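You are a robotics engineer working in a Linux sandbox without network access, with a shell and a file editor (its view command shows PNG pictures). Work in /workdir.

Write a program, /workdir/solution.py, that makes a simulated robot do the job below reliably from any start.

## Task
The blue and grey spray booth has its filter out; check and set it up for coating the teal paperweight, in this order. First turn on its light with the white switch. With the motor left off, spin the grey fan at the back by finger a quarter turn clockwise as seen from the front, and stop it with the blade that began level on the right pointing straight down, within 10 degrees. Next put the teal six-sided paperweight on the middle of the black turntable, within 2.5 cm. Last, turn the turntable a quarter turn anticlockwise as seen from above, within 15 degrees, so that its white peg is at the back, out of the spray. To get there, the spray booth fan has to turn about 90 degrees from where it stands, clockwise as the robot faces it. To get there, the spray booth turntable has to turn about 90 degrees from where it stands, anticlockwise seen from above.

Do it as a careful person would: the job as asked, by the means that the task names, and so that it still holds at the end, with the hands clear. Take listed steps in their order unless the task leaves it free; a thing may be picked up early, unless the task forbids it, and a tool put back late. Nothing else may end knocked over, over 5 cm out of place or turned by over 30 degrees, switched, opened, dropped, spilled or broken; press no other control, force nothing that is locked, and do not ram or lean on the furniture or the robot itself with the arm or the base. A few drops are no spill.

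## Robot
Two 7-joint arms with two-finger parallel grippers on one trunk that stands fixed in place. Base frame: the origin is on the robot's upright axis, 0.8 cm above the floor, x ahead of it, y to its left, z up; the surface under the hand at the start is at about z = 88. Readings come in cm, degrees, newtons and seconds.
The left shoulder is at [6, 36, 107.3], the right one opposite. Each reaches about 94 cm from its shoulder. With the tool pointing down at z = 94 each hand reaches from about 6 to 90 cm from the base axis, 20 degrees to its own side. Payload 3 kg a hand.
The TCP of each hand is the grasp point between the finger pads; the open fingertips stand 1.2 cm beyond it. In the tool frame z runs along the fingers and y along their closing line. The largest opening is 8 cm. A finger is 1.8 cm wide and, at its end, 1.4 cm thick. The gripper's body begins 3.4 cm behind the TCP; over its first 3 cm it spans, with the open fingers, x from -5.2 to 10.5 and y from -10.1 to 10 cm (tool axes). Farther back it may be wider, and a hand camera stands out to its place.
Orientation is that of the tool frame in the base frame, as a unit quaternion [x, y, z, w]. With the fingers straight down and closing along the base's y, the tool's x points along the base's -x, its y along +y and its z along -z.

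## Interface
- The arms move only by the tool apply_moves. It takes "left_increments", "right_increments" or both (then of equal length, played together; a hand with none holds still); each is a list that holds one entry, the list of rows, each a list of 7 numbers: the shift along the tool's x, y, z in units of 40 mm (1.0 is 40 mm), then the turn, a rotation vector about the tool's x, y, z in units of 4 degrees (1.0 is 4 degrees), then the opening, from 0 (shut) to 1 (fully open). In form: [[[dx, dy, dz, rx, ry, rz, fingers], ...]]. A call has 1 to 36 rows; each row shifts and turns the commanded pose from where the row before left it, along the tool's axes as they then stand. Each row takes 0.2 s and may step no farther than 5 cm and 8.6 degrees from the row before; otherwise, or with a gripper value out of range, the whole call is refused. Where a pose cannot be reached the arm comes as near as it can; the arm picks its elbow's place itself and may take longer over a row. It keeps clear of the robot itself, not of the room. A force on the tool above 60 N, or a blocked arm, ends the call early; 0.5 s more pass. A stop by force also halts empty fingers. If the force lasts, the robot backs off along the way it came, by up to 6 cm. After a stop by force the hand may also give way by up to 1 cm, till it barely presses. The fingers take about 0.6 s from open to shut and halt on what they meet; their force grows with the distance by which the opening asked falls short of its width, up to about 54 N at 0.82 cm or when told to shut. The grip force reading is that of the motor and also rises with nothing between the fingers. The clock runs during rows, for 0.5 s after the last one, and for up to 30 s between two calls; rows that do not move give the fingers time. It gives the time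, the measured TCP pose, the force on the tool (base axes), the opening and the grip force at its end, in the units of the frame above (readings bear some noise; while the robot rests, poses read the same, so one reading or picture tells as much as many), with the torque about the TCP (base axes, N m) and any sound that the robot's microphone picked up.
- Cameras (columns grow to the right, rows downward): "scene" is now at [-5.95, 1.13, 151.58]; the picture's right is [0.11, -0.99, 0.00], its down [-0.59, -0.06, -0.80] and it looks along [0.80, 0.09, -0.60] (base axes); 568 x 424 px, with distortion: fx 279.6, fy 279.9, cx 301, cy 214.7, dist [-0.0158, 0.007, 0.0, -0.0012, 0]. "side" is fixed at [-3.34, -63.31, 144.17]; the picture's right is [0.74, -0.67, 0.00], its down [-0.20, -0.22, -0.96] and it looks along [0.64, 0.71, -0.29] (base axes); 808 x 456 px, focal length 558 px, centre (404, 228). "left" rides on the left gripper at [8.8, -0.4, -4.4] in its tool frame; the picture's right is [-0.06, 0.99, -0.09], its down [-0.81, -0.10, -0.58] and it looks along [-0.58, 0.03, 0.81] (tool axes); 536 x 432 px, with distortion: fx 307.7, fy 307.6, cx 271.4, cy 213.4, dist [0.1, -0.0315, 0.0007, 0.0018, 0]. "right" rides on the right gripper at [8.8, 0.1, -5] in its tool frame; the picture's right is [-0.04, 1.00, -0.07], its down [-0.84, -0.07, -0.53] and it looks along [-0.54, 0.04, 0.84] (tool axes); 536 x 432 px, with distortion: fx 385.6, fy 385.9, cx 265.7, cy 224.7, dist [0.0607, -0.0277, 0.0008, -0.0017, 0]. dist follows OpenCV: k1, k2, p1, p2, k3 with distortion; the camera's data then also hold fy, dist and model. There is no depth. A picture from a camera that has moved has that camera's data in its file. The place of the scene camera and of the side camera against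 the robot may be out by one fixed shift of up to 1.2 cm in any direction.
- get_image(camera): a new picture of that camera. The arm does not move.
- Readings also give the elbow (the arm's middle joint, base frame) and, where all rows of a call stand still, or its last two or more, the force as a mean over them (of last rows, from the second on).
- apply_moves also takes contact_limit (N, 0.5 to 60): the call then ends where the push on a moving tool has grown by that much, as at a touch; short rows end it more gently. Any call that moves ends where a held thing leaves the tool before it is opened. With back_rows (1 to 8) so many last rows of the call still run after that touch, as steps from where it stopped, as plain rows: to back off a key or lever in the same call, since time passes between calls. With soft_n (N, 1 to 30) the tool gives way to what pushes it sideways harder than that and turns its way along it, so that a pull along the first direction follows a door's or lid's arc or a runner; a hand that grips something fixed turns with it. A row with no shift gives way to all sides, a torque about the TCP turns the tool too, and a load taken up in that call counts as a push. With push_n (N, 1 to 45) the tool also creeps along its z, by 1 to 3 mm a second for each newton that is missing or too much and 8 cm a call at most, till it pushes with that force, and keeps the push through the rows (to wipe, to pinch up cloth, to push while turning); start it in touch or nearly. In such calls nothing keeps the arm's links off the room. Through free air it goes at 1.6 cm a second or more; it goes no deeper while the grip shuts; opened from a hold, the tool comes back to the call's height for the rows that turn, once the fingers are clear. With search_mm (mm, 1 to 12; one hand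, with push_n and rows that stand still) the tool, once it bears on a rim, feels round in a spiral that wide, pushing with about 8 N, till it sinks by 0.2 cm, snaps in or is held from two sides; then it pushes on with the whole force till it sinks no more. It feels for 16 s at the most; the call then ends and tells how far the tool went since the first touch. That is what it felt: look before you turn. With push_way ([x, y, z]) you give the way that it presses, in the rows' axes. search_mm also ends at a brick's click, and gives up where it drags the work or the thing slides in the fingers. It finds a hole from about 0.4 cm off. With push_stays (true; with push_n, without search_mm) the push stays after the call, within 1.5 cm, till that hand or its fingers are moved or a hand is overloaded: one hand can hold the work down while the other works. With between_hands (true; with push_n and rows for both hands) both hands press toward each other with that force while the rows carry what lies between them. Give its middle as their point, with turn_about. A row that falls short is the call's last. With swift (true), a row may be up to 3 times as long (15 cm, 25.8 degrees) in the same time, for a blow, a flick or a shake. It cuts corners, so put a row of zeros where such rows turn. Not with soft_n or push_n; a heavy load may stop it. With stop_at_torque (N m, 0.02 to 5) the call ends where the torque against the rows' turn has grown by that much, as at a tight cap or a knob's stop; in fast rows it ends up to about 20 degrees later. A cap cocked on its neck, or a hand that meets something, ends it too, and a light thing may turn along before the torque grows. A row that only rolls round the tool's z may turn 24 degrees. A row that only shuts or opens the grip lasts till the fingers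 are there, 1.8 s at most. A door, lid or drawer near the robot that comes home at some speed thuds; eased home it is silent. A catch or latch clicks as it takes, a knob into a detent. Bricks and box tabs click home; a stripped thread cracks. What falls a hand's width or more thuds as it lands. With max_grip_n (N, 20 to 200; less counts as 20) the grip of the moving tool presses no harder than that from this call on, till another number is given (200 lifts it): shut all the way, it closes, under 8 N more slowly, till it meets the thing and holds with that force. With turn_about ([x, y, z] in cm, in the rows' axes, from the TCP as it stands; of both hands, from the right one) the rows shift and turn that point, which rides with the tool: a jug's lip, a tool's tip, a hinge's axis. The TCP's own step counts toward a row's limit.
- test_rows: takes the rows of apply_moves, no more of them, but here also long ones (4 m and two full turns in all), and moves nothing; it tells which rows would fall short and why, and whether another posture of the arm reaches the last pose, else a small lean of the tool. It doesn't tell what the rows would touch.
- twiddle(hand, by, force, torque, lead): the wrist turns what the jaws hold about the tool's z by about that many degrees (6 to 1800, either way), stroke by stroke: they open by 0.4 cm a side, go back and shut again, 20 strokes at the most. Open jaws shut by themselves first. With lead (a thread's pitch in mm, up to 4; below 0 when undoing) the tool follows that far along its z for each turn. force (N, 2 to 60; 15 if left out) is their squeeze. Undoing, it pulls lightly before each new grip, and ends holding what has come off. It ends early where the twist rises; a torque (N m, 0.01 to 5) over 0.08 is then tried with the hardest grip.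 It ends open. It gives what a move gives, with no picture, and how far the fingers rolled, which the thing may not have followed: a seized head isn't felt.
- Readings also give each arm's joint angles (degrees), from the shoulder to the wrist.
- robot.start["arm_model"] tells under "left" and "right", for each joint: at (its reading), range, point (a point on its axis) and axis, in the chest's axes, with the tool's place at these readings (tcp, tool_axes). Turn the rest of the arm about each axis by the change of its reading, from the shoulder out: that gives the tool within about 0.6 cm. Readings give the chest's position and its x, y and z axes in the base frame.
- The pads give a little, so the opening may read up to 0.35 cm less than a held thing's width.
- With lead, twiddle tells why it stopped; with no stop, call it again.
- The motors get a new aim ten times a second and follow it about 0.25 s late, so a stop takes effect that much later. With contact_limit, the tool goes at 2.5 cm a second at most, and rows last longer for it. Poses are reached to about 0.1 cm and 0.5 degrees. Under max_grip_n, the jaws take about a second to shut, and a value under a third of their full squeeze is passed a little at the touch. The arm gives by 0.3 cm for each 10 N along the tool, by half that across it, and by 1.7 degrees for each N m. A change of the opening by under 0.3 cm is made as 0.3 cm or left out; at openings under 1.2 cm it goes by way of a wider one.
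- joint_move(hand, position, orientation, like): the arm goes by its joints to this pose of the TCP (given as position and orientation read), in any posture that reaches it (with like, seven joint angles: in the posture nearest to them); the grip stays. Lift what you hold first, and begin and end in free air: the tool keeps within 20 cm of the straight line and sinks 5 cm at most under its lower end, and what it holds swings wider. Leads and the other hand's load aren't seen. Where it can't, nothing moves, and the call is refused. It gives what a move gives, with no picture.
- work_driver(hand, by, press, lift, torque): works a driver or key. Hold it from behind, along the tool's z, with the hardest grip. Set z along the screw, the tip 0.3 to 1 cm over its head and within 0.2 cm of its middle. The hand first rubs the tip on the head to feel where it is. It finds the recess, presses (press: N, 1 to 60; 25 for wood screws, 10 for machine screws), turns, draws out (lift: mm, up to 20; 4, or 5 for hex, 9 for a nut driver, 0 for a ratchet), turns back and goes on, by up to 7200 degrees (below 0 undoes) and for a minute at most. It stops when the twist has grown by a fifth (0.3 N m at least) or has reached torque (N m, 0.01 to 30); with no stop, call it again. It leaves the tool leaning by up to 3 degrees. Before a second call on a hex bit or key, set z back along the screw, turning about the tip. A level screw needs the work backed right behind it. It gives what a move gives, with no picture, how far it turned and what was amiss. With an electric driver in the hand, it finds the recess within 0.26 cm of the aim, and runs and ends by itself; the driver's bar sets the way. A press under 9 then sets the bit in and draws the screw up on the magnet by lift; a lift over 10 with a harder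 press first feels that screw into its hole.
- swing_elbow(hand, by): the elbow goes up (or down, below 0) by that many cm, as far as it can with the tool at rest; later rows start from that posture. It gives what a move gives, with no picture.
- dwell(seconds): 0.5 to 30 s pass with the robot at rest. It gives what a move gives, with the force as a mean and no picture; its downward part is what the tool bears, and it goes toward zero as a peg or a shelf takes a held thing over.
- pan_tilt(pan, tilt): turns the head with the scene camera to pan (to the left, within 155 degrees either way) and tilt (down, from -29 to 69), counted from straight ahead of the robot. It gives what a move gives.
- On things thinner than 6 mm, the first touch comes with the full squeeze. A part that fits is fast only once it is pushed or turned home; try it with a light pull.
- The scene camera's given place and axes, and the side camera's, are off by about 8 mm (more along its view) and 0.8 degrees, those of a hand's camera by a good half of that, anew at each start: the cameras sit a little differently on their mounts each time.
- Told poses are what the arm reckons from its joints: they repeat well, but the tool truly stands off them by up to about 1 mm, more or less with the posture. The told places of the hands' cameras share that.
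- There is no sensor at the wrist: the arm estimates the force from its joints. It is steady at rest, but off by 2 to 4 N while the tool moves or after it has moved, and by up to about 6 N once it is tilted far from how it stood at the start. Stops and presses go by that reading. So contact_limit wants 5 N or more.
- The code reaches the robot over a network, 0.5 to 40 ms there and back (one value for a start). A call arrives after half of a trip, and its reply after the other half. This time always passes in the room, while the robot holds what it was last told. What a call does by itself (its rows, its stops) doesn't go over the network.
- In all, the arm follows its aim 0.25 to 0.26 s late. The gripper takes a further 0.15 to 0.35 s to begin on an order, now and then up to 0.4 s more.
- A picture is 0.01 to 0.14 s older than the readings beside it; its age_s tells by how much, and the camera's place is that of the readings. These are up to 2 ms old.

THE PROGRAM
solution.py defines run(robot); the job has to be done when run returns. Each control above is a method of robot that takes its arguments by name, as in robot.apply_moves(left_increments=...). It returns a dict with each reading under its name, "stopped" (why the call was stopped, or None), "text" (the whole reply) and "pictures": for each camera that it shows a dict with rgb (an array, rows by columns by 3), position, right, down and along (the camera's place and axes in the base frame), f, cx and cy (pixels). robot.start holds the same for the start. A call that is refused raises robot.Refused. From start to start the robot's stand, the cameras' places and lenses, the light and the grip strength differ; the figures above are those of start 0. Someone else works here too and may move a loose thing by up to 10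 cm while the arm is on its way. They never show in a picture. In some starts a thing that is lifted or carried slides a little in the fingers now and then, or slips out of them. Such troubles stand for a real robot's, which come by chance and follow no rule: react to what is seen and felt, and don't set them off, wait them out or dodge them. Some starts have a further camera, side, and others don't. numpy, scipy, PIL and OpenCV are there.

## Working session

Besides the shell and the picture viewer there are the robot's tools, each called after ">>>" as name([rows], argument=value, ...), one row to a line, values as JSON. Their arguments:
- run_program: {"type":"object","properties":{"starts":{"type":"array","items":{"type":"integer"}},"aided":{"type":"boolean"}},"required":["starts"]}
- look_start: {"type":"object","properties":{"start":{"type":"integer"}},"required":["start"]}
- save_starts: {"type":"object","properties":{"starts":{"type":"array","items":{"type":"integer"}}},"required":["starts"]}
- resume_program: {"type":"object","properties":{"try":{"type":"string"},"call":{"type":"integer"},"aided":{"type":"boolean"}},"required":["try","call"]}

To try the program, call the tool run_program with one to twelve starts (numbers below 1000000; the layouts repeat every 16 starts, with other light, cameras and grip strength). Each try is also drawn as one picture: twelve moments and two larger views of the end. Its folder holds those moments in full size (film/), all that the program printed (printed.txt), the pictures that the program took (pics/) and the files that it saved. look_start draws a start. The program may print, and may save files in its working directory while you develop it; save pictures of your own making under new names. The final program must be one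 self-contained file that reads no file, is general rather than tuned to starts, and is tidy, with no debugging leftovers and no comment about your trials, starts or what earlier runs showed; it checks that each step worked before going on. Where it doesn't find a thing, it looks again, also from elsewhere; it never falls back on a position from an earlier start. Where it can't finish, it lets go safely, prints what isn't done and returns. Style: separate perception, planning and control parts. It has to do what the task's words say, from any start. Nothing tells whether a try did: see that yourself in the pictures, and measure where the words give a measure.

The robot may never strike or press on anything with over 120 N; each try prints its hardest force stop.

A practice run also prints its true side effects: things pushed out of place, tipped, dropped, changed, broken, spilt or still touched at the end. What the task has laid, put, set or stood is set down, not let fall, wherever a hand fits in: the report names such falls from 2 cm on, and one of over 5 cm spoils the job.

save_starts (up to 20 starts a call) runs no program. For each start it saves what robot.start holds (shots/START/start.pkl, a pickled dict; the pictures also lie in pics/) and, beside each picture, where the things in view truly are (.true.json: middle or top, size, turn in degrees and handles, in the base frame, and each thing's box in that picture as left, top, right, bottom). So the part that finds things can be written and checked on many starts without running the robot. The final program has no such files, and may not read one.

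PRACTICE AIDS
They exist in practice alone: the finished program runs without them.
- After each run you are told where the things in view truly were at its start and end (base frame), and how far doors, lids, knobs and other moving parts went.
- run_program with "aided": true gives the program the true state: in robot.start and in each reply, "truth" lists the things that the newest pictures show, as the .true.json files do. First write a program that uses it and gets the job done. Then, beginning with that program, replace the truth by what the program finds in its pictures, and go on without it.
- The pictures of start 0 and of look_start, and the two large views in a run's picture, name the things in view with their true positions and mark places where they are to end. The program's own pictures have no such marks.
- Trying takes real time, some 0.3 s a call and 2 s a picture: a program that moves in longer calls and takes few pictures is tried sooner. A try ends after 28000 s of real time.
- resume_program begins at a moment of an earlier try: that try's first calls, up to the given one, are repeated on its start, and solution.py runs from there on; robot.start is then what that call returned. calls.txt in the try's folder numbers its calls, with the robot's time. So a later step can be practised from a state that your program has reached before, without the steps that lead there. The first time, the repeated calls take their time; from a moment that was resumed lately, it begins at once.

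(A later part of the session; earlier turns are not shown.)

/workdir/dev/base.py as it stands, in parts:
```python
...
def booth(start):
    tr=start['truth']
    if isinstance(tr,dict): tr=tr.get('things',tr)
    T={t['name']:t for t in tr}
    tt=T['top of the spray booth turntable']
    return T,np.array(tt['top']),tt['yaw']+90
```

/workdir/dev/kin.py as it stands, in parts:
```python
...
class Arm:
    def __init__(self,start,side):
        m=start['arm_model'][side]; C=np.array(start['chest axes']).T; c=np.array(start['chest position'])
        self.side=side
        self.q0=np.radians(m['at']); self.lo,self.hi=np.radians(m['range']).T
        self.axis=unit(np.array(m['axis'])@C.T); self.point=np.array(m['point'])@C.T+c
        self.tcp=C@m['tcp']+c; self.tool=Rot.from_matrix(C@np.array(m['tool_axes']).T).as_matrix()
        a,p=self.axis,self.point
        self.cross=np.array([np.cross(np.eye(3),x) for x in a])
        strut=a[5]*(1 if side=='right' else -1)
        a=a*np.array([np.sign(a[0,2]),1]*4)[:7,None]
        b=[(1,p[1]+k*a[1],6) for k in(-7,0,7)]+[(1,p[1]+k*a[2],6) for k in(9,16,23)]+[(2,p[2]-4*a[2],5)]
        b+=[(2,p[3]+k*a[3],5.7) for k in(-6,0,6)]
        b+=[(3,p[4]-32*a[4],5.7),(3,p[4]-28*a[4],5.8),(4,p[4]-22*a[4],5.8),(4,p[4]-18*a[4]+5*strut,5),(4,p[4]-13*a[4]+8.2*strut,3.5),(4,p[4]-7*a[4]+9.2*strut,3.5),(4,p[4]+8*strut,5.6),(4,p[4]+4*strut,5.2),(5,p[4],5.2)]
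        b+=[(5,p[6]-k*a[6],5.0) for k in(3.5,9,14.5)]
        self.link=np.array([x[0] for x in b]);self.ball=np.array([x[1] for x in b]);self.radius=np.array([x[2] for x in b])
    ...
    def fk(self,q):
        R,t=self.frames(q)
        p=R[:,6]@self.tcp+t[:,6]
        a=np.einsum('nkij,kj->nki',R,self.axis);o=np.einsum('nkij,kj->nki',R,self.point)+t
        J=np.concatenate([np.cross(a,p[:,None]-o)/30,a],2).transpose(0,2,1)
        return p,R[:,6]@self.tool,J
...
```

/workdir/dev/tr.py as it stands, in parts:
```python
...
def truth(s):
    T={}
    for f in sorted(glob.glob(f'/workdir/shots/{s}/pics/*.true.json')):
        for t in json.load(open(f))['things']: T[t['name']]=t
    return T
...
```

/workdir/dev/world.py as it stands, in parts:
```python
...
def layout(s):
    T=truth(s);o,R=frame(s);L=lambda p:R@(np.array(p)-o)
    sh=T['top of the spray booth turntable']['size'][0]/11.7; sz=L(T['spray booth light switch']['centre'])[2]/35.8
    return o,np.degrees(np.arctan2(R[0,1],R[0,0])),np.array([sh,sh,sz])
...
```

```bash
mkdir -p /workdir/src; cd /workdir/src; cat > a_head.py <<'E'
"""Set up the spray booth: light on, fan a quarter turn, paperweight on the turntable, turntable a quarter turn.

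Lengths are in cm and angles in degrees, except joint vectors, which are in radians.
"""
import cv2
import numpy as np
from scipy.ndimage import map_coordinates
from scipy.optimize import least_squares
from scipy.spatial.transform import Rotation


class Unfinished(Exception):
    """A step cannot be completed."""


# ======================================================================================================
# Geometry
# ======================================================================================================

UP = np.array([0.0, 0.0, 1.0])


def unit(v):
    return v / np.linalg.norm(v, axis=-1, keepdims=True)


def wrap(angle, period=360.0):
    return (angle + period / 2) % period - period / 2


def cos(angle):
    return np.cos(np.radians(angle))


def sin(angle):
    return np.sin(np.radians(angle))


def vectors(x, y, z):
    return np.stack(np.broadcast_arrays(x, y, z), axis=-1).astype(float)


def turned(rotations, v):
    return (rotations @ np.asarray(v, float)[..., None])[..., 0]


def tool_frame(yaw, pitch, roll):
    """Tool axes for fingers that head toward yaw and dip by pitch; at roll 0 the hand camera is on top."""
    angles = vectors(yaw, pitch, roll)
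    level = np.array([[0.0, 0, 1], [0, -1, 0], [1, 0, 0]])
    frames = Rotation.from_euler("ZYX", angles.reshape(-1, 3), degrees=True).as_matrix() @ level
    return frames.reshape(angles.shape + (3,))


def evolve(score, start, spread, rng, rounds=((96, 5), (32, 5), (10, 6), (3, 8)), brood=240):
    """Maximise a score with many independent hill climbers, of which ever fewer are kept.

    score maps candidates (rows) to their values and their repaired forms. Returns the survivors, best first.
    """
    values, best = score(start)
    for kept, generations in rounds:
        order = np.argsort(-values)[:kept]
        values, best = values[order], best[order]
        rows, each = np.arange(len(best)), max(3, min(40, brood // len(best)))
        for _ in range(generations):
            reach = 10 ** rng.uniform(-1.2, 0, (len(best), each, 1))
            young = best[:, None] + reach * spread * rng.standard_normal((len(best), each, len(spread)))
            young_values, young = score(young.reshape(-1, len(spread)))
            pick = rows * each + young_values.reshape(-1, each).argmax(1)
            better = young_values[pick] > values
            values[better], best[better] = young_values[pick][better], young[pick][better]
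    order = np.argsort(-values)
    return values[order], best[order]


E
cat > b_booth.py <<'E'
# ======================================================================================================
# The booth's shape
# ======================================================================================================
# Booth frame: origin on the middle of the turntable's top, x toward the fan, y to the left, z up. These are
# proportions only: the booth's place, heading and its size along each axis are measured from the pictures.

BENCH, FLOOR, ROOF = -2.5, -1.8, 37.0
LIP, SIDE_FRONT, FASCIA, RAIL_FRONT, BACK, DUCT_END = -15.5, -10.3, -6.8, 13.8, 17.8, 26.2
DUCT_SIDE, RAIL_IN, RAIL_OUT, SIDE = 10.4, 12.0, 15.4, 23.0
DUCT_LOW, DUCT_HIGH, RAIL_TOP, FASCIA_LOW, FASCIA_TOP = 5.8, 28.4, 30.5, 33.4, 38.0
FAN_HEIGHT, FAN_FRONT, FAN_REAR, FAN_RADIUS, BLADE_HALF_WIDTH, BLADE_PITCH = 17.1, 21.7, 23.1, 9.6, 1.85, 72.0
TABLE_RADIUS, PEG_ORBIT, PEG_HEIGHT = 9.7, 8.3, 3.0

SOLIDS = {
    "bench": (-32, 40, -200, 200, -90, BENCH),
    "floor": (LIP, BACK, -24, 24, -9, FLOOR),
    "turntable": (-TABLE_RADIUS, TABLE_RADIUS, -TABLE_RADIUS, TABLE_RADIUS, -9, 0),
    "left wall": (SIDE_FRONT, BACK, SIDE, SIDE + 0.7, -9, ROOF),
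    "right wall": (SIDE_FRONT, BACK, -SIDE - 0.7, -SIDE, -9, ROOF),
    "fascia": (FASCIA, FASCIA + 0.8, -SIDE, SIDE, FASCIA_LOW, FASCIA_TOP),
    "roof": (FASCIA, 11.5, -SIDE, SIDE, 35.5, FASCIA_TOP),
    "under duct": (BACK, 30, -SIDE, SIDE, -9, DUCT_LOW),
    "over duct": (BACK, 30, -SIDE, SIDE, DUCT_HIGH, ROOF),
    "left of duct": (BACK, 30, DUCT_SIDE, SIDE, -9, ROOF),
    "right of duct": (BACK, 30, -SIDE, -DUCT_SIDE, -9, ROOF),
    "left rail": (RAIL_FRONT, 30, RAIL_IN, RAIL_OUT, -9, RAIL_TOP),
    "right rail": (RAIL_FRONT, 30, -RAIL_OUT, -RAIL_IN, -9, RAIL_TOP),
}
KEEP_OUT = {
    "fan": (FAN_FRONT, 30, -DUCT_SIDE, DUCT_SIDE, DUCT_LOW, DUCT_HIGH),
    "switches": (FASCIA - 1, FASCIA, -19, -11.5, 34, 37.5),
    "wall and shelves": (5, 60, -200, 200, 48, 200),
    "things on the left": (-28, 40, 25, 200, -9, 19),
    "things on the right": (-20, 40, -200, -48, -9, 25),
    "side bench": (-200, 40, -200, -60, -90, BENCH),
    "things on the side bench": (-200, 40, -200, -80, -90, 200),
}


class Booth:
    """Place (x, y, z), heading and scale (x, y, z) of the booth."""

    def __init__(self, values):
        self.values = np.array(values, float)
        self.origin, self.yaw, self.scale = self.values[:3], self.values[3], self.values[4:7]
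        c, s = cos(self.yaw), sin(self.yaw)
        self.axes = np.array([[c, -s, 0], [s, c, 0], [0, 0, 1]])
        self.inward = self.axes[:, 0]

    def place(self, points):
        """Base-frame places of points given in the booth's proportions."""
        return self.origin + (np.asarray(points) * self.scale) @ self.axes.T

    def offsets(self, points):
        """Base-frame points in cm along the booth's axes."""
        return (points - self.origin) @ self.axes

    def on_fan(self, angle, radius, depth=0.0):
        """A point by the fan's front; the angle counts anticlockwise from level right, seen from the front."""
        offset = vectors(depth, -radius * cos(angle), radius * sin(angle))
        return self.place([FAN_FRONT, 0, FAN_HEIGHT]) + offset @ self.axes.T

    def on_table(self, angle, radius, height=0.0):
        """A point over the turntable; the angle counts anticlockwise from the back, seen from above."""
        return self.origin + vectors(radius * cos(angle), radius * sin(angle), height) @ self.axes.T


E
cat > d_plan.py <<'E'
# ======================================================================================================
# Planning
# ======================================================================================================

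FINGERTIP = 1.2
FINGER_HALF_WIDTH, FINGER_THICKNESS = 0.9, 1.4


def hand_balls(opening):
    """Balls (x, y, z, radius) that cover the hand, in tool axes. The last six are the fingers."""
    balls = [(x, y, -4.05, 0.7) for x in (-1.4, 1.4) for y in np.linspace(-9.5, 9.5, 13)]
    balls += [(0, y, -7.4, 2.9) for y in np.linspace(-7.4, 7.4, 5)]
    balls += [(-4.5, y, z, 0.8) for y in (-1, 1) for z in (-5.6, -7.5)]
    balls += [(9, 0, -6.0, 2.3), (6, 0, -8, 1.6), (0, 5.5, -12, 3), (0, -5.5, -12, 3)]
    for side in (-1, 1):
        balls += [(0, side * (opening / 2 + y), z, r) for y, z, r in ((1.4, -2.7, 1.3), (0.8, -1.1, 1), (0.7, 0.3, 1))]
    return np.array(balls)


class Arm:
    """Kinematics of one arm, for many postures at once."""

    LEVER = 30.0  # cm of shift that weigh as much as one radian of turn
    FIRST_WRIST_BALL = 15

    def __init__(self, start, side):
        model = start["arm_model"][side]
        chest, origin = np.array(start["chest axes"]).T, np.array(start["chest position"])
        self.side = side
        self.home = np.radians(model["at"])
        self.low, self.high = np.radians(model["range"]).T
        self.axis = unit(np.array(model["axis"]) @ chest.T)
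        self.point = np.array(model["point"]) @ chest.T + origin
        self.tcp = chest @ model["tcp"] + origin
        self.tool = Rotation.from_matrix(chest @ np.array(model["tool_axes"]).T).as_matrix()
        self.skew = [np.cross(np.eye(3), axis) for axis in self.axis]
        self._cover_links()

    def _cover_links(self):
        shoulder, elbow, wrist, flange = self.point[[1, 3, 4, 6]]
        mirror = np.sign(self.axis[0, 2])
        upper, fore, strut, along = mirror * self.axis[[2, 4, 5, 6]]
        balls = [(1, shoulder + k * self.axis[1], 6) for k in (-7, 0, 7)]
        balls += [(1, shoulder + k * upper, 6) for k in (12, 20, 27)]
        balls += [(2, elbow + k * self.axis[3], 6) for k in (-6.5, 0, 6.5)]
        balls += [(4, wrist - back * fore + out * strut, r) for back, out, r in (
            (33, 0, 6), (28, 0, 6), (22, 0, 5.8), (18, 5, 5), (13, 8.2, 3.6), (7, 9.2, 3.6),
            (0, 8, 5.4), (0, 4, 5.2), (0, 0, 5.2))]
        balls += [(5, flange - k * along, 5) for k in (3.5, 9, 14.5)]
        self.link, self.ball, self.radius = (np.array(column) for column in zip(*balls))

    def _links(self, q):
        turn, shift = np.broadcast_to(np.eye(3), (len(q), 3, 3)), np.zeros((len(q), 3))
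        turns, shifts = [], []
        for angle, skew, point in zip((q - self.home).T[..., None, None], self.skew, self.point):
            onward = turn @ (np.eye(3) + np.sin(angle) * skew + (1 - np.cos(angle)) * (skew @ skew))
            turn, shift = onward, shift + (turn - onward) @ point
            turns.append(turn)
            shifts.append(shift)
        return np.stack(turns, 1), np.stack(shifts, 1)

    def shape(self, q):
        """TCP, tool axes and the centres of the links' balls."""
        turns, shifts = self._links(q)
        balls = np.einsum("nkij,kj->nki", turns[:, self.link], self.ball) + shifts[:, self.link]
        return turns[:, 6] @ self.tcp + shifts[:, 6], turns[:, 6] @ self.tool, balls

    def solve(self, q, position, frame, steps):
        """Go from q to a pose with the least joint motion, as the robot does. Returns postures and misses (cm)."""
        for step in range(steps + 1):
            turns, shifts = self._links(q)
            tcp = turns[:, 6] @ self.tcp + shifts[:, 6]
            left = frame @ (turns[:, 6] @ self.tool).transpose(0, 2, 1)
            sine = (left[:, [2, 0, 1], [1, 2, 0]] - left[:, [1, 2, 0], [2, 0, 1]]) / 2
            size = np.linalg.norm(sine, axis=1) + 1e-12
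            angle = np.arctan2(size, (np.trace(left, axis1=1, axis2=2) - 1) / 2)
            error = np.c_[(position - tcp) / self.LEVER, sine * (angle / size)[:, None]]
            if step == steps:
                return q, self.LEVER * np.linalg.norm(error, axis=1)
            axes = np.einsum("nkij,kj->nki", turns, self.axis)
            levers = tcp[:, None] - np.einsum("nkij,kj->nki", turns, self.point) - shifts
            effect = np.concatenate([np.cross(axes, levers) / self.LEVER, axes], 2)
            normal = effect.transpose(0, 2, 1) @ effect + 0.002 * np.eye(6)
            change = (effect @ np.linalg.solve(normal, error[..., None]))[..., 0]
            change /= np.maximum(1, np.abs(change).max(1, keepdims=True) / 0.6)
            q = np.clip(q + change, self.low, self.high)


class Room:
    """What one arm has to keep clear of. Margins are in cm for the hand; the arm's links want twice as much."""

    def __init__(self, booth, arm, other_balls, loose):
        self.booth, self.arm, self.other = booth, arm, other_balls
        boxes = {name: np.reshape(box, (3, 2)) * booth.scale[:, None] for name, box in {**SOLIDS, **KEEP_OUT}.items()}
        for name, (foot, radius, height) in loose.items():
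            boxes[name] = booth.offsets(foot)[:, None] + [[-radius, radius], [-radius, radius], [-5, height]]
        self.names = list(boxes)
        corners = np.array(list(boxes.values()), np.float32)
        self.middle, self.half = corners.mean(2), np.ptp(corners, axis=2) / 2

    def _gaps(self, centres, radii):
        local = self.booth.offsets(centres).astype(np.float32)
        x, y, z = (np.abs(local[..., i, None] - self.middle[:, i]) - self.half[:, i] for i in range(3))
        outside = np.sqrt(np.maximum(x, 0) ** 2 + np.maximum(y, 0) ** 2 + np.maximum(z, 0) ** 2)
        return outside + np.minimum(np.maximum(np.maximum(x, y), z), 0) - radii[:, None].astype(np.float32)

    def hand_margin(self, tcp, frame, opening, touching=()):
        balls = hand_balls(opening)
        gaps = self._gaps(tcp[:, None] + balls[:, :3] @ frame.transpose(0, 2, 1), balls[:, 3])
        gaps[:, -6:, np.isin(self.names, touching)] = np.inf
        return gaps.min((1, 2))

    def arm_margin(self, q):
        arm = self.arm
        tcp, frame, balls = arm.shape(q)
        hand = tcp[:, None] + np.array([[0, -6, -6], [0, 6, -6], [6, 0, -6], [0, 0, -3]]) @ frame.transpose(0, 2, 1)
        moving = np.concatenate([balls[:, 3:], hand], 1)
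        pedestal = np.broadcast_to(arm.point[0] - np.outer([10, 20, 28], UP), (len(q), 3, 3))
        inner, outer = np.concatenate([balls[:, :6], pedestal], 1), moving[:, arm.FIRST_WRIST_BALL - 3:]
        gaps = [
            self._gaps(balls[:, 3:], arm.radius[3:]).min((1, 2)),
            self._nearest(outer, inner) - 13,
            self._nearest(moving, self.other[None]) - 16,
            np.hypot(moving[..., 0] + 12, moving[..., 1]).min(1) - 18,                    # the head's mast
            np.maximum(moving[..., 0] - 20, moving[..., 2] - arm.point[0, 2] + 33).min(1) - 9,  # the trunk's top
        ]
        joints = np.degrees(np.minimum(q - arm.low, arm.high - q).min(1))
        bend = np.degrees(q[:, 3]) - 28  # the elbow must not go through straight
        return np.minimum(np.min(gaps, 0) / 2, np.minimum(joints, bend) / 7)


class Plan:
    """A tool path with the postures that the arm will have along it."""

    def __init__(self, arm, choice, positions, frames, postures, margin):
        self.arm, self.choice, self.postures, self.margin = arm, choice, postures, margin
        self.poses = list(zip(positions, frames))


def plan_path(room, now, path, bounds, rng, opening=0.0, touching=(), enough=2.0, liking=None, tries=500):
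    """Choose the free parameters of a tool path and the posture to begin it in, for the most room all along it.

    path maps parameters (n, m) within bounds to positions (n, k, 3) and tool axes (n, k, 3, 3).
    """
    arm = room.arm
    low, high = np.array(bounds, float).T

    def hand_margin(positions, frames):
        margins = room.hand_margin(positions.reshape(-1, 3), frames.reshape(-1, 3, 3), opening, touching)
        return margins.reshape(len(positions), -1).min(1)

    def follow(candidates, steps):
        choices = np.clip(candidates[:, 7:], low, high)
        positions, frames = path(choices)
        q, postures, miss = candidates[:, :7], [], 0
        for k in range(positions.shape[1]):
            q, short = arm.solve(q, positions[:, k], frames[:, k], 4 if k else steps)
            postures.append(q)
            miss = np.maximum(miss, short)
        postures = np.stack(postures, 1)
        margins = np.array([hand_margin(positions, frames),
                            room.arm_margin(postures.reshape(-1, 7)).reshape(len(q), -1).min(1)])
        return choices, positions, frames, postures, np.minimum(margins, enough) - 2 * np.maximum(miss - 0.03, 0)

    def score(candidates):
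        choices, _, _, postures, margins = follow(candidates, 6)
        effort = 0.03 * np.linalg.norm(postures[:, 0] - now, axis=1)
        effort += 0.05 * np.linalg.norm(np.diff(postures, axis=1), axis=2).sum(1)
        value = margins.min(0) + 0.1 * margins.sum(0) - effort + (liking(choices) if liking else 0)
        return value, np.c_[postures[:, 0], choices]

    choices = rng.uniform(low, high, (4 * tries, len(low)))
    roomy = np.argsort(-np.minimum(hand_margin(*path(choices)), enough))[:tries // 4]
    choices = np.repeat(choices[roomy], 4, axis=0)
    seeds = np.clip(now + rng.uniform(0, 1.3, (len(choices), 1)) * rng.standard_normal((len(choices), 7)), arm.low, arm.high)
    positions, frames = path(choices)
    seeds, _ = arm.solve(seeds, positions[:, 0], frames[:, 0], 20)
    _, best = evolve(score, np.c_[seeds, choices], np.r_[np.full(7, 0.3), (high - low) / 8], rng)
    *found, margins = follow(best[:1], 6)
    return Plan(arm, *(part[0] for part in found), margins.min())


E
cd ../dev; cat > t4.py <<'E'
import time,sys,pickle
from world import layout,truth
exec(''.join(open(f'../src/{n}.py').read() for n in('a_head','b_booth','d_plan')))
np.set_printoptions(precision=1,suppress=True,linewidth=200)
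def stroke(booth,blade,by,pitchsign):
    def path(c):
        f=np.array([-1,-1,-.33,.33,1.]);a=np.array([7,7,-by/3,-by*2/3,-by]);dep=np.array([-6,.55,.55,.55,.55])
        ang=c[:,None,:3]+f[:,None]*c[:,None,3:6]
        R=tool_frame(booth.yaw+ang[...,0],ang[...,1],ang[...,2]);r=c[:,6:7]
        p=booth.on_fan(blade+72*np.floor(c[:,7:8])+a+np.degrees(np.arcsin(2.8/r)),r,dep)
        return p-R[...,2]*1.2,R
    return path
for s in map(int,sys.argv[1:]):
    o,yaw,sc=layout(s);st=pickle.load(open(f'../shots/{s}/start.pkl','rb'));booth=Booth([*o,yaw,*sc])
    arms={k:Arm(st,k) for k in('left','right')};pw=truth(s)['dull resin paperweight'];print('start',s,o,sc*100)
    for side,oth in(('right','left'),('left','right')):
        A=arms[side];q=np.radians([[-20,-40,0,90,0,130,0]])
        room=Room(booth,A,arms[oth].shape(q)[2][0],{'pw':(np.r_[pw['centre'][:2],pw['foot_top_z'][0]],3,5),'peg':(booth.on_table(-90,8.3),1,3)})
        for bl,by in((0,90),(0,45),(-45,45)):
            t=time.time()
            P=plan_path(room,A.home,stroke(booth,bl,by,1),[(-35,35),(-25,30),(-180,180),(-8,8),(-8,8),(-25,25),(5.5,7),(0,4.99)],np.random.default_rng(0),touching=['fan'],enough=1.5,tries=3000)
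            print('  ',side,bl,by,'%.2f'%P.margin,P.choice,np.degrees(P.postures[2]).round(),'%.0fs'%(time.time()-t))
E
export OMP_NUM_THREADS=1; python3 t4.py 6 10 1 15 0 > a.txt & python3 t4.py 5 11 14 3 12 >b.txt; wait; cat a.txt b.txt
```

```text
start 6 [ 53.4 -14.6  78. ] [94.9 94.9 86.3]
start 5 [ 71.4 -12.1  97.3] [106.  106.  105.9]Traceback (most recent call last):
  File "/workdir/dev/t4.py", line 21, in <module>
    P=plan_path(room,A.home,stroke(booth,bl,by,1),[(-35,35),(-25,30),(-180,180),(-8,8),(-8,8),(-25,25),(5.5,7),(0,4.99)],np.random.default_rng(0),touching=['fan'],enough=1.5,tries=3000)
  File "<string>", line 320, in plan_path
  File "<string>", line 60, in evolve
  File "<string>", line 308, in score
  File "<string>", line 304, in follow
  File "<string>", line 264, in arm_margin
AttributeError: 'Room' object has no attribute '_nearest'
Traceback (most recent call last):
  File "/workdir/dev/t4.py", line 21, in <module>
    P=plan_path(room,A.home,stroke(booth,bl,by,1),[(-35,35),(-25,30),(-180,180),(-8,8),(-8,8),(-25,25),(5.5,7),(0,4.99)],np.random.default_rng(0),touching=['fan'],enough=1.5,tries=3000)
  File "<string>", line 320, in plan_path
  File "<string>", line 60, in evolve
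  File "<string>", line 308, in score
  File "<string>", line 304, in follow
  File "<string>", line 264, in arm_margin
AttributeError: 'Room' object has no attribute '_nearest'
```

```bash
cd /workdir/dev; python3 - <<'E'
s=open('../src/d_plan.py').read()
s=s.replace("self._nearest(","nearest(").replace('''class Room:''','''def nearest(these, those):
    """Least distance between two sets of points, for each of many cases."""
    squares = (these ** 2).sum(2)[:, :, None] + (those ** 2).sum(2)[:, None] - 2 * these @ those.transpose(0, 2, 1)
    return np.sqrt(np.maximum(squares.min((1, 2)), 0))


class Room:''')
open('../src/d_plan.py','w').write(s)
E
export OMP_NUM_THREADS=1; python3 t4.py 6 10 1 15 0 > a.txt & python3 t4.py 5 11 14 3 12 >b.txt; wait; cat a.txt b.txt
```

```text
start 6 [ 53.4 -14.6  78. ] [94.9 94.9 86.3]
   right 0 90 0.55 [-14.4  17.7 104.4   6.1  -1.8  -8.3   5.8   4.3] [-97. -87. 109. 116.   1. -23.  14.] 3s
   right 0 45 0.73 [-14.6 -24.6  57.8  -4.5  -0.1   3.9   5.7   1.3] [ -99.  -63.  121.  110. -119.   61.   65.] 2s
   right -45 45 0.71 [-11.9  17.6  97.8   4.1  -2.9 -11.1   5.9   4.1] [-96. -87. 109. 115.   1. -24.   7.] 2s
   left 0 90 0.86 [  9.6   5.8 -60.8   6.3  -2.2  16.2   5.6   5. ] [ 61.  68. -27.  64. -82.  51.  17.] 2s
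   left 0 45 1.29 [   0.5   11.7 -110.3    4.     4.     3.4    5.8    4.1] [ 70.  71. -45.  68. -71.  32.  63.] 2s
   left -45 45 1.00 [ 11.3   9.1 -50.4   5.2  -3.9   6.    5.7   4.7] [ 70.  69. -42.  72. -67.  41.   2.] 3s
start 10 [53.6 -6.3 78.6] [94.  94.  86.6]
   right 0 90 0.48 [-14.3   2.3  62.7   6.    4.5  14.4   5.9   4.6] [  71.   58.  -45.   99. -112.   43.   48.] 3s
   right 0 45 0.74 [-20.1   3.4  54.4   3.5   5.9   7.5   6.2   4.5] [  65.   54.  -39.  100. -108.   47.   35.] 2s
   right -45 45 1.00 [ -8.9  22.1 124.4   5.9  -5.1 -10.3   5.5   4.8] [-97. -76. 116. 107.   9. -14.  16.] 2s
   left 0 90 0.80 [  9.3  10.5 -69.1   5.4  -2.3  25.    5.5   4.6] [ 82.  75. -63.  86. -55.  21.  29.] 2s
   left 0 45 1.13 [  3.9  10.6 -95.4   2.3   4.4  -6.8   5.6   4.3] [ 75.  67. -52.  83. -80.  28.  57.] 2s
   left -45 45 1.14 [  3.5  12.  125.4   4.3   0.7  -3.6   5.7   4.9] [  81.   71.  -63.   90.  -80.   16. -155.] 2s
start 1 [56.  -8.9 82.1] [95.7 95.7 89.9]
   right 0 90 0.62 [-22.5 -10.5  95.5  -6.8   6.1  13.    5.5   1.7] [-102.  -56.  120.  102.  -96.   48.   67.] 3s
   right 0 45 0.99 [-15.7   3.1  45.7   5.    2.8  -1.6   5.6   4.8] [-103.  -64.  117.  101.  -92.   29.   27.] 3s
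   right -45 45 1.06 [ -9.3  20.4 119.5   5.   -4.8 -16.    5.6   4.8] [-99. -77. 112. 107.  15.  -5.  10.] 3s
   left 0 90 0.87 [  11.2   19.1 -111.     8.     0.5    1.     5.5    4.8] [-102.  -78.  114.   77.  -20.    9.   27.] 3s
   left 0 45 1.24 [  8.  -15.7 -75.6  -0.5   4.5 -19.2   5.6   1.1] [  55.   52.  -19.   78. -123.   63.   38.] 3s
   left -45 45 1.24 [ 11.3   6.5 -50.8   6.6  -4.7   4.4   5.7   4.5] [ 77.  75. -64.  77. -68.  17.  11.] 3s
start 15 [55.6  3.9 84.7] [99.1 99.1 93. ]
   right 0 90 0.85 [-19.7  -5.2 114.2  -3.2   8.   16.9   5.5   1.7] [ 69.  49. -42.  85. -99.  49.  70.] 2s
   right 0 45 1.28 [ -2.   12.  101.4   3.3  -4.5 -14.2   5.8   3.8] [ 66.  56. -45.  78. -93.  19.  66.] 3s
   right -45 45 1.41 [-4.6 12.9 63.5  4.1  1.7 12.7  6.1  4.5] [-107.  -64.  121.   81.  -83.   13.   22.] 3s
   left 0 90 1.00 [  9.7   6.7 -62.4   3.8  -2.4  20.    5.5   4.5] [ 71.  55. -53.  93. -97.  28.  41.] 2s
   left 0 45 1.19 [  7.4 -18.7 -61.7  -0.1   2.7  -9.9   6.    1.1] [  69.   46.  -45.   99. -119.   60.   40.] 2s
   left -45 45 1.32 [ 11.3   8.4 -49.5   4.2  -4.1   4.3   5.6   4.5] [ 79.  66. -70.  96. -85.  13.  25.] 3s
start 0 [65.2  0.1 90.5] [100. 100. 100.]
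   right 0 90 1.23 [ 7.4 -7.8 57.5 -5.3 -4.5 -4.1  5.7  2.9] [  55.   62.  -53.   55. -124.   16.   48.] 3s
   right 0 45 1.50 [ 1.2 13.8 81.   2.4 -0.1  4.1  5.9  3.3] [  28.   54.   -0.   59. -106.   26.   14.] 3s
   right -45 45 1.50 [  0.8 -13.6  58.7  -2.6  -0.4  -0.4   5.7   2.1] [  34.   47.   -8.   66. -139.   43.   27.] 2s
   left 0 90 1.39 [  2.3 -12.8 -63.7  -5.4   6.7 -11.2   5.6   2. ] [  26.   48.    6.   68. -139.   54.   18.] 2s
   left 0 45 1.50 [   2.6   13.8 -102.9    2.4    0.2    3.2    5.5    4.7] [  30.   52.   -5.   62. -102.   29.   39.] 2s
   left -45 45 1.50 [  -2.7    9.5 -115.1    4.3    4.    -5.2    5.7    1. ] [  26.   53.    3.   60. -119.   29.   57.] 2s
start 5 [ 71.4 -12.1  97.3] [106.  106.  105.9]
   right 0 90 1.50 [ -2.7 -12.  -60.8  -2.6   3.4  -8.2   6.4   1.5] [  21.   50.  -12.   50. -144.   24.  -85.] 3s
   right 0 45 1.50 [ -9.8  -9.4 131.3  -1.5   1.7  13.8   5.8   1.5] [  23.   51.  -12.   48. -123.   27.   78.] 2s
   right -45 45 1.50 [ -7.7  18.1 121.6   5.1  -4.6 -12.    5.5   4.8] [ 29.  57. -26.  53. -48.  14.  21.] 3s
   left 0 90 -11.12 [  2.6   2.4  86.8  -3.3  -1.  -12.5   6.7   3.4] [-129.  -82.  100.   43.   -2.   16. -190.] 3s
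   left 0 45 -10.11 [ -0.5   4.8 132.9  -2.6  -5.4   4.8   5.9   2.4] [ 49.  77. -74.  40.   7.  16. 112.] 2s
   left -45 45 -8.95 [ -0.9  -2.1 -44.1  -2.3  -5.6  -2.    5.6   3.9] [ 48.  82. -82.  38.  -3.  13. -55.] 3s
start 11 [68.5  3.3 85.2] [100.  100.   94.4]
   right 0 90 0.73 [ -2.1 -10.5 -63.6  -0.2   3.4 -13.3   6.1   1.2] [-136.  -66.  144.   48. -118.   31.  -87.] 2s
   right 0 45 1.29 [ -2.3  11.4 -84.5   7.3   0.3  14.5   5.5   4.9] [  47.   78.  -59.   48.  -50.    7. -158.] 2s
   right -45 45 1.40 [ -10.9    9.4 -115.6    7.9    5.1   -0.3    6.6    0.4] [  37.   67.  -23.   49.  -92.   30. -173.] 2s
   left 0 90 1.25 [  0.4 -12.6 -60.3  -5.6   7.3  -7.4   5.5   1.7] [  25.   55.    3.   63. -141.   54.   21.] 2s
   left 0 45 1.50 [  1.4  14.1 -64.9   1.5   0.   13.    6.1   4.2] [ 32.  64. -18.  52. -95.  23.   9.] 2s
   left -45 45 1.36 [ -7.4  11.6 -97.2   4.5   3.1  16.6   6.4   0.8] [ 52.  86. -75.  56. -12.  -8.  12.] 2s
start 14 [ 72.3 -15.2  87.9] [94.9 94.9 97.2]
   right 0 90 0.77 [ 1.7  2.9 90.2  1.  -6.  -6.2  5.5  3.9] [  17.   56.   -0.   57. -146.   21.   61.] 2s
   right 0 45 1.50 [ 3.6 11.8 92.2  2.8 -1.4 -8.9  5.6  3.8] [   6.   59.   16.   54. -139.   16.   43.] 3s
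   right -45 45 1.50 [ -0.5  14.9 120.5   4.8  -2.8  -5.2   6.    5. ] [   3.   59.   18.   58. -129.   19.   60.] 3s
   left 0 90 -11.88 [ 5.8  0.8 72.7  6.1 -4.7 11.   6.3  3.6] [  53.   93.  -88.   41.   -1.   20. -155.] 3s
   left 0 45 -9.28 [ 0.3  4.4 95.5 -4.1  1.2  1.5  5.8  3. ] [  52.   84.  -78.   40.   -9.   18. -188.] 3s
   left -45 45 -7.72 [  0.5  11.3 -97.9  -3.8  -4.5  13.7   6.6   3.5] [-136.  -82.  117.   30.   -6.   24.   -3.] 3s
start 3 [ 66.3 -12.4  85.6] [96.6 96.6 93.9]
   right 0 90 0.74 [-13.6  17.3 100.2   7.9  -0.2 -14.8   5.7   4.5] [-118.  -78.  110.   86.   -4.   -6.    3.] 3s
   right 0 45 1.13 [ -1.9  16.3 115.6   3.   -3.5 -11.9   5.6   3.2] [ 55.  69. -48.  80.  35. -17. -42.] 3s
   right -45 45 1.44 [-4.7 12.2 75.9  1.9  0.6 25.   5.9  4.7] [  34.   50.  -21.   75. -128.   23.   39.] 3s
   left 0 90 0.27 [ 5.5  1.  74.5  7.2 -3.4 10.9  5.9  3.2] [-122.  -79.  117.   53.  -59.   21. -126.] 2s
   left 0 45 0.85 [12.8 -2.  63.4 -2.1 -3.3 -0.1  5.8  2.2] [  47.   68.  -29.   45.  -82.   45. -126.] 2s
   left -45 45 0.61 [  2.4  -5.4  73.7  -5.4  -1.6 -10.8   5.5   2.8] [  55.   77.  -62.   44.  -58.   28. -138.] 3s
start 12 [ 68.9  -7.8 100.5] [109.4 109.4 109.5]
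   right 0 90 1.50 [ -5.2 -14.7  63.9  -6.2  -7.8 -15.9   5.8   2.3] [  17.   53.   11.   46. -129.   41.    8.] 3s
   right 0 45 1.50 [  1.5 -11.9  66.2  -1.8  -0.3   3.2   5.7   2.5] [  11.   54.   23.   48. -141.   39.    6.] 3s
   right -45 45 1.50 [ -8.1  18.  122.8   5.9  -4.8  -8.    5.5   4.9] [ 24.  51.  -7.  53. -69.  34.  30.] 2s
   left 0 90 -6.99 [-17.2  10.6  85.4   4.3  -0.5 -14.6   5.7   3.9] [27. 72. -1. 28.  4.  1. 87.] 2s
   left 0 45 -6.97 [-12.8  21.9  97.9   3.5  -3.8  -6.8   5.8   3.9] [ 29.  71. -11.  25.   1.  19.  90.] 2s
   left -45 45 -6.49 [ -3.7   9.2 118.5   3.9  -4.6  -0.8   6.7   3.8] [ 34.  70. -36.  30.  -4.   8.  99.] 3s
```

```bash
cd /workdir/src; python3 - <<'E'
s=open('a_head.py').read()
s=s.replace("from scipy.spatial.transform","from scipy.sparse.csgraph import dijkstra\nfrom scipy.spatial.distance import cdist\nfrom scipy.spatial.transform")
open('a_head.py','w').write(s)
E
cat >> d_plan.py <<'E'
SWEEP = np.array([55, 55, 40, 40, 22, 22, 11.0])  # about the cm that the hand moves for a radian of each joint


def plan_transit(room, start, goal, opening, rng):
    """Postures that lead from start to goal with room to spare, from a roadmap whose links are checked as needed."""

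    def margin(q):
        return np.minimum(room.hand_margin(*room.arm.shape(q)[:2], opening), room.arm_margin(q))

    ends = np.array([start, goal])
    at_ends = margin(ends) - 0.3

    def clear(q, wanted):
        near_ends = (at_ends + 0.05 * cdist(q * SWEEP, ends * SWEEP)).min(1)
        return margin(q) >= np.minimum(wanted, near_ends)

    for wanted, count in ((2.5, 1500), (2.0, 3000), (1.3, 4000)):
        anchors = np.array([start, goal, room.arm.home])
        nodes = rng.dirichlet([0.4, 0.4, 0.15], count) @ anchors
        nodes += rng.uniform(0.05, 0.7, (count, 1)) * rng.standard_normal((count, 7))
        nodes = np.r_[ends, nodes[clear(nodes, wanted)][:count // 6]]
        length = cdist(nodes * SWEEP, nodes * SWEEP)
        cost, checked = length + length ** 2 / 600 + 2, set()
        for _ in range(600):
            total, before = dijkstra(cost, indices=0, return_predecessors=True)
            if np.isinf(total[1]):
                break
            route = [1]
            while route[0]:
                route.insert(0, before[route[0]])
            links = list(zip(route, route[1:]))
            for a, b in set(links) - checked:
                checked.add((a, b))
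                if not clear(np.linspace(nodes[a], nodes[b], 3 + int(length[a, b] / 1.5)), wanted).all():
                    cost[a, b] = cost[b, a] = np.inf
            if all(np.isfinite(cost[link]) for link in links):
                return nodes[route]
    return None


E
cat > e_control.py <<'E'
# ======================================================================================================
# Control
# ======================================================================================================

FULL_OPENING = 8.0


class Body:
    """The robot's calls, with its latest readings."""

    def __init__(self, robot):
        self.robot, self.readings = robot, dict(robot.start)
        self.hands = {side: Hand(self, Arm(robot.start, side)) for side in ("right", "left")}

    def call(self, control, **arguments):
        reply = getattr(self.robot, control)(**arguments)
        self.readings.update(reply)
        return reply


class Hand:
    """Moves of one hand, given in the base frame."""

    def __init__(self, body, arm):
        self.body, self.arm, self.side = body, arm, arm.side
        self.fingers = min(1.0, self.opening / FULL_OPENING)
        self.aim = self.pose

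    def _read(self, name):
        return np.array(self.body.readings[f"{self.side}_{name}"], float)

    @property
    def pose(self):
        return self._read("position"), Rotation.from_quat(self._read("orientation")).as_matrix()

    @property
    def joints(self):
        return np.radians(self._read("joint angles"))

    @property
    def opening(self):
        return float(self._read("opening"))

    @property
    def force(self):
        return self._read("ft_force")

    def _play(self, rows, **options):
        return self.body.call("apply_moves", **{f"{self.side}_increments": [rows]}, **options)

    def glide(self, poses, step=2.5, **options):
        """Go through poses in straight lines, step cm a row. Returns the last reply; a stop ends the move."""
        position, frame = self.aim
        rows = []
        for target, target_frame in poses:
            turn = Rotation.from_matrix(frame.T @ target_frame).as_rotvec(degrees=True)
            count = int(max(np.linalg.norm(target - position) / step, np.linalg.norm(turn) / 6)) + 1
            for _ in range(count):
                rows.append(np.r_[frame.T @ (target - position) / count / 4, turn / count / 4, self.fingers].tolist())
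                frame = frame @ Rotation.from_rotvec(turn / count, degrees=True).as_matrix()
            position = target
        for first in range(0, len(rows), 36):
            reply = self._play(rows[first:first + 36], **options)
            if reply["stopped"]:
                break
        arrived = not reply["stopped"] and np.linalg.norm(self.pose[0] - position) < 0.8
        self.aim = (position, frame) if arrived else self.pose
        return reply

    def shift(self, by, **options):
        return self.glide([(self.aim[0] + by, self.aim[1])], **options)

    def grip(self, opening, **options):
        self.fingers = opening / FULL_OPENING
        return self._play([[0, 0, 0, 0, 0, 0, self.fingers]] * 2, **options)

    def swing(self, route):
        """Follow a route of postures in hops short enough to keep to it. Tells whether the arm got to its end."""
        for begin, end in zip(route, route[1:]):
            hops = int(max(np.linalg.norm((end - begin) * SWEEP) / 22, np.abs(end - begin).max() / 0.6)) + 1
            for q in np.linspace(begin, end, hops + 1)[1:]:
                tcp, frame, balls = self.arm.shape(q[None])
                try:
                    reply = self.body.call("joint_move", hand=self.side, position=tcp[0].tolist(),
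                                           orientation=Rotation.from_matrix(frame[0]).as_quat().tolist(),
                                           like=np.degrees(q).tolist())
                except self.body.robot.Refused:
                    return False
                self.aim = self.pose if reply["stopped"] else (tcp[0], frame[0])
                astray = np.linalg.norm(self.arm.shape(self.joints[None])[2] - balls, axis=2).max()
                if reply["stopped"] or astray > 5:
                    return False
        return True


E
cat > ../dev/dbg.py <<'E'

import pickle,time
np.set_printoptions(precision=2,suppress=True,linewidth=200)
_call=Body.call;_n=[0]
def _logged(self,control,**a):
    _n[0]+=1
    try: r=_call(self,control,**a)
    except self.robot.Refused as e:
        print('   ',_n[0],control,'REFUSED',e,np.round(a.get('like',0)));raise
    if control=='joint_move':
        s=a['hand'];A=self.hands[s].arm;q=np.array(r[s+'_joint angles'])
        d=np.linalg.norm(np.diff(A.shape(np.radians([q,a['like']]))[2],axis=0),axis=2).max()
        print('   ',_n[0],'jm',s,q.round(),'dev',(q-a['like']).round(),'%.1fcm'%d,'t',r['clock'],r['stopped'] or '',r.get('heard',''))
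    elif control=='apply_moves':
        s='left' if 'left_increments' in a else 'right'
        print('   ',_n[0],'mv',s,r[s+'_position'],np.round(r[s+'_joint angles']),'F',r[s+'_ft_force'],'op',r[s+'_opening'],'t',r['clock'],(r['stopped'] or '')[:110],r.get('heard',''),[k for k in r if 'short' in k])
    elif control=='get_image':
        pickle.dump({**self.readings,'pictures':r['pictures']},open(f'v{_n[0]:03d}.pkl','wb'))
    return r
Body.call=_logged
def true_booth(start):
    T={t['name']:t for t in start['truth']};tt=T['top of the spray booth turntable'];sh=tt['size'][0]/11.7
    return T,Booth([*tt['top'],tt['yaw']+90,sh,sh,(T['spray booth light switch']['centre'][2]-tt['top'][2])/35.8])
E
cat > ../dev/x1.py <<'E'
def stroke(booth,blade,by):
    def path(c):
        f=np.array([-1,-1,-1,-.33,.33,1.,1,1]);a=np.array([7,7,7,-by/3,-by*2/3,-by,-by,-by]);dep=np.array([-15,-4,.55,.55,.55,.55,-4,-15])
        ang=c[:,None,:3]+f[:,None]*c[:,None,3:6]
        R=tool_frame(booth.yaw+ang[...,0],ang[...,1],ang[...,2]);r=c[:,6:7]
        p=booth.on_fan(blade+72*np.floor(c[:,7:8])+a+np.degrees(np.arcsin(2.8/r)),r,dep)
        return p-R[...,2]*1.2,R
    return path
def run(robot):
    body=Body(robot);T,booth=true_booth(robot.start);rng=np.random.default_rng(0);pw=T['dull resin paperweight']
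    pickle.dump(dict(robot.start),open('v000.pkl','wb'))
    loose={'pw':(np.r_[pw['centre'][:2],pw['foot_top_z'][0]],3,5),'peg':(booth.on_table(-90,8.3),1,3)}
    def room(h):
        o=body.hands['left' if h.side=='right' else 'right'];tcp,fr,b=o.arm.shape(o.joints[None])
        return Room(booth,h.arm,np.r_[b[0],tcp+np.array([[0,-6,-6],[0,6,-6],[6,0,-6],[0,0,-3]])@fr[0].T],loose)
    def goto(h,q):
        t=time.time();r=plan_transit(room(h),h.joints,q,h.opening,rng);print('transit',None if r is None else len(r),time.time()-t)
        assert h.swing(r)
    def snap(h):
        r=body.call('get_image',camera=h.side);print('fan',[t['now'] for t in r['truth'] if t['name']=='spray booth fan'])
    h=body.hands['right'];h.grip(0);body.hands['left'].grip(0)
    hd=np.array(T['spray booth light switch']['handles'][0])
    def path(c):
        R=tool_frame(booth.yaw+c[:,:1]+np.zeros(3),c[:,1:2],180)
        return hd+np.array([[-14,5,3],[-3,0,0],[.4,0,0]])@booth.axes.T-turned(R,[-.9,0,1.2]),R
    P=plan_path(room(h),h.joints,path,[(-5,5),(55,70)],rng,touching=['switches','fascia','roof']);print(P.margin,P.choice)
    goto(h,P.postures[0]);snap(h);h.glide(P.poses[1:2]);snap(h);h.shift(booth.inward*4,step=.2,contact_limit=8);h.glide(P.poses[1::-1]);snap(h)
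    for bl in(0,-45):
        Ps=[plan_path(room(h),h.joints,stroke(booth,bl,45),[(-35,35),(-25,30),(-180,180),(-8,8),(-8,8),(-25,25),(5.7,7),(0,4.99)],rng,touching=['fan'],enough=1.3,tries=3000) for h in (body.hands.values() if bl==0 else [h])]
        P=max(Ps,key=lambda P:P.margin);h=body.hands[P.arm.side];print(h.side,P.margin,P.choice);print(np.degrees(P.postures[[0,2,5,7]]).round())
        goto(h,P.postures[0]);snap(h);h.glide(P.poses[1:2]);snap(h);h.glide(P.poses[2:3],step=.5,contact_limit=8);snap(h)
        h.glide(P.poses[3:6],step=.3,contact_limit=12);snap(h);h.glide(P.poses[6:7],step=1);snap(h);h.glide(P.poses[7:]);snap(h)
E
cd ..; cat src/{a,b,d,e}_*.py dev/dbg.py dev/x1.py > solution.py
```

```text
(no output)
```

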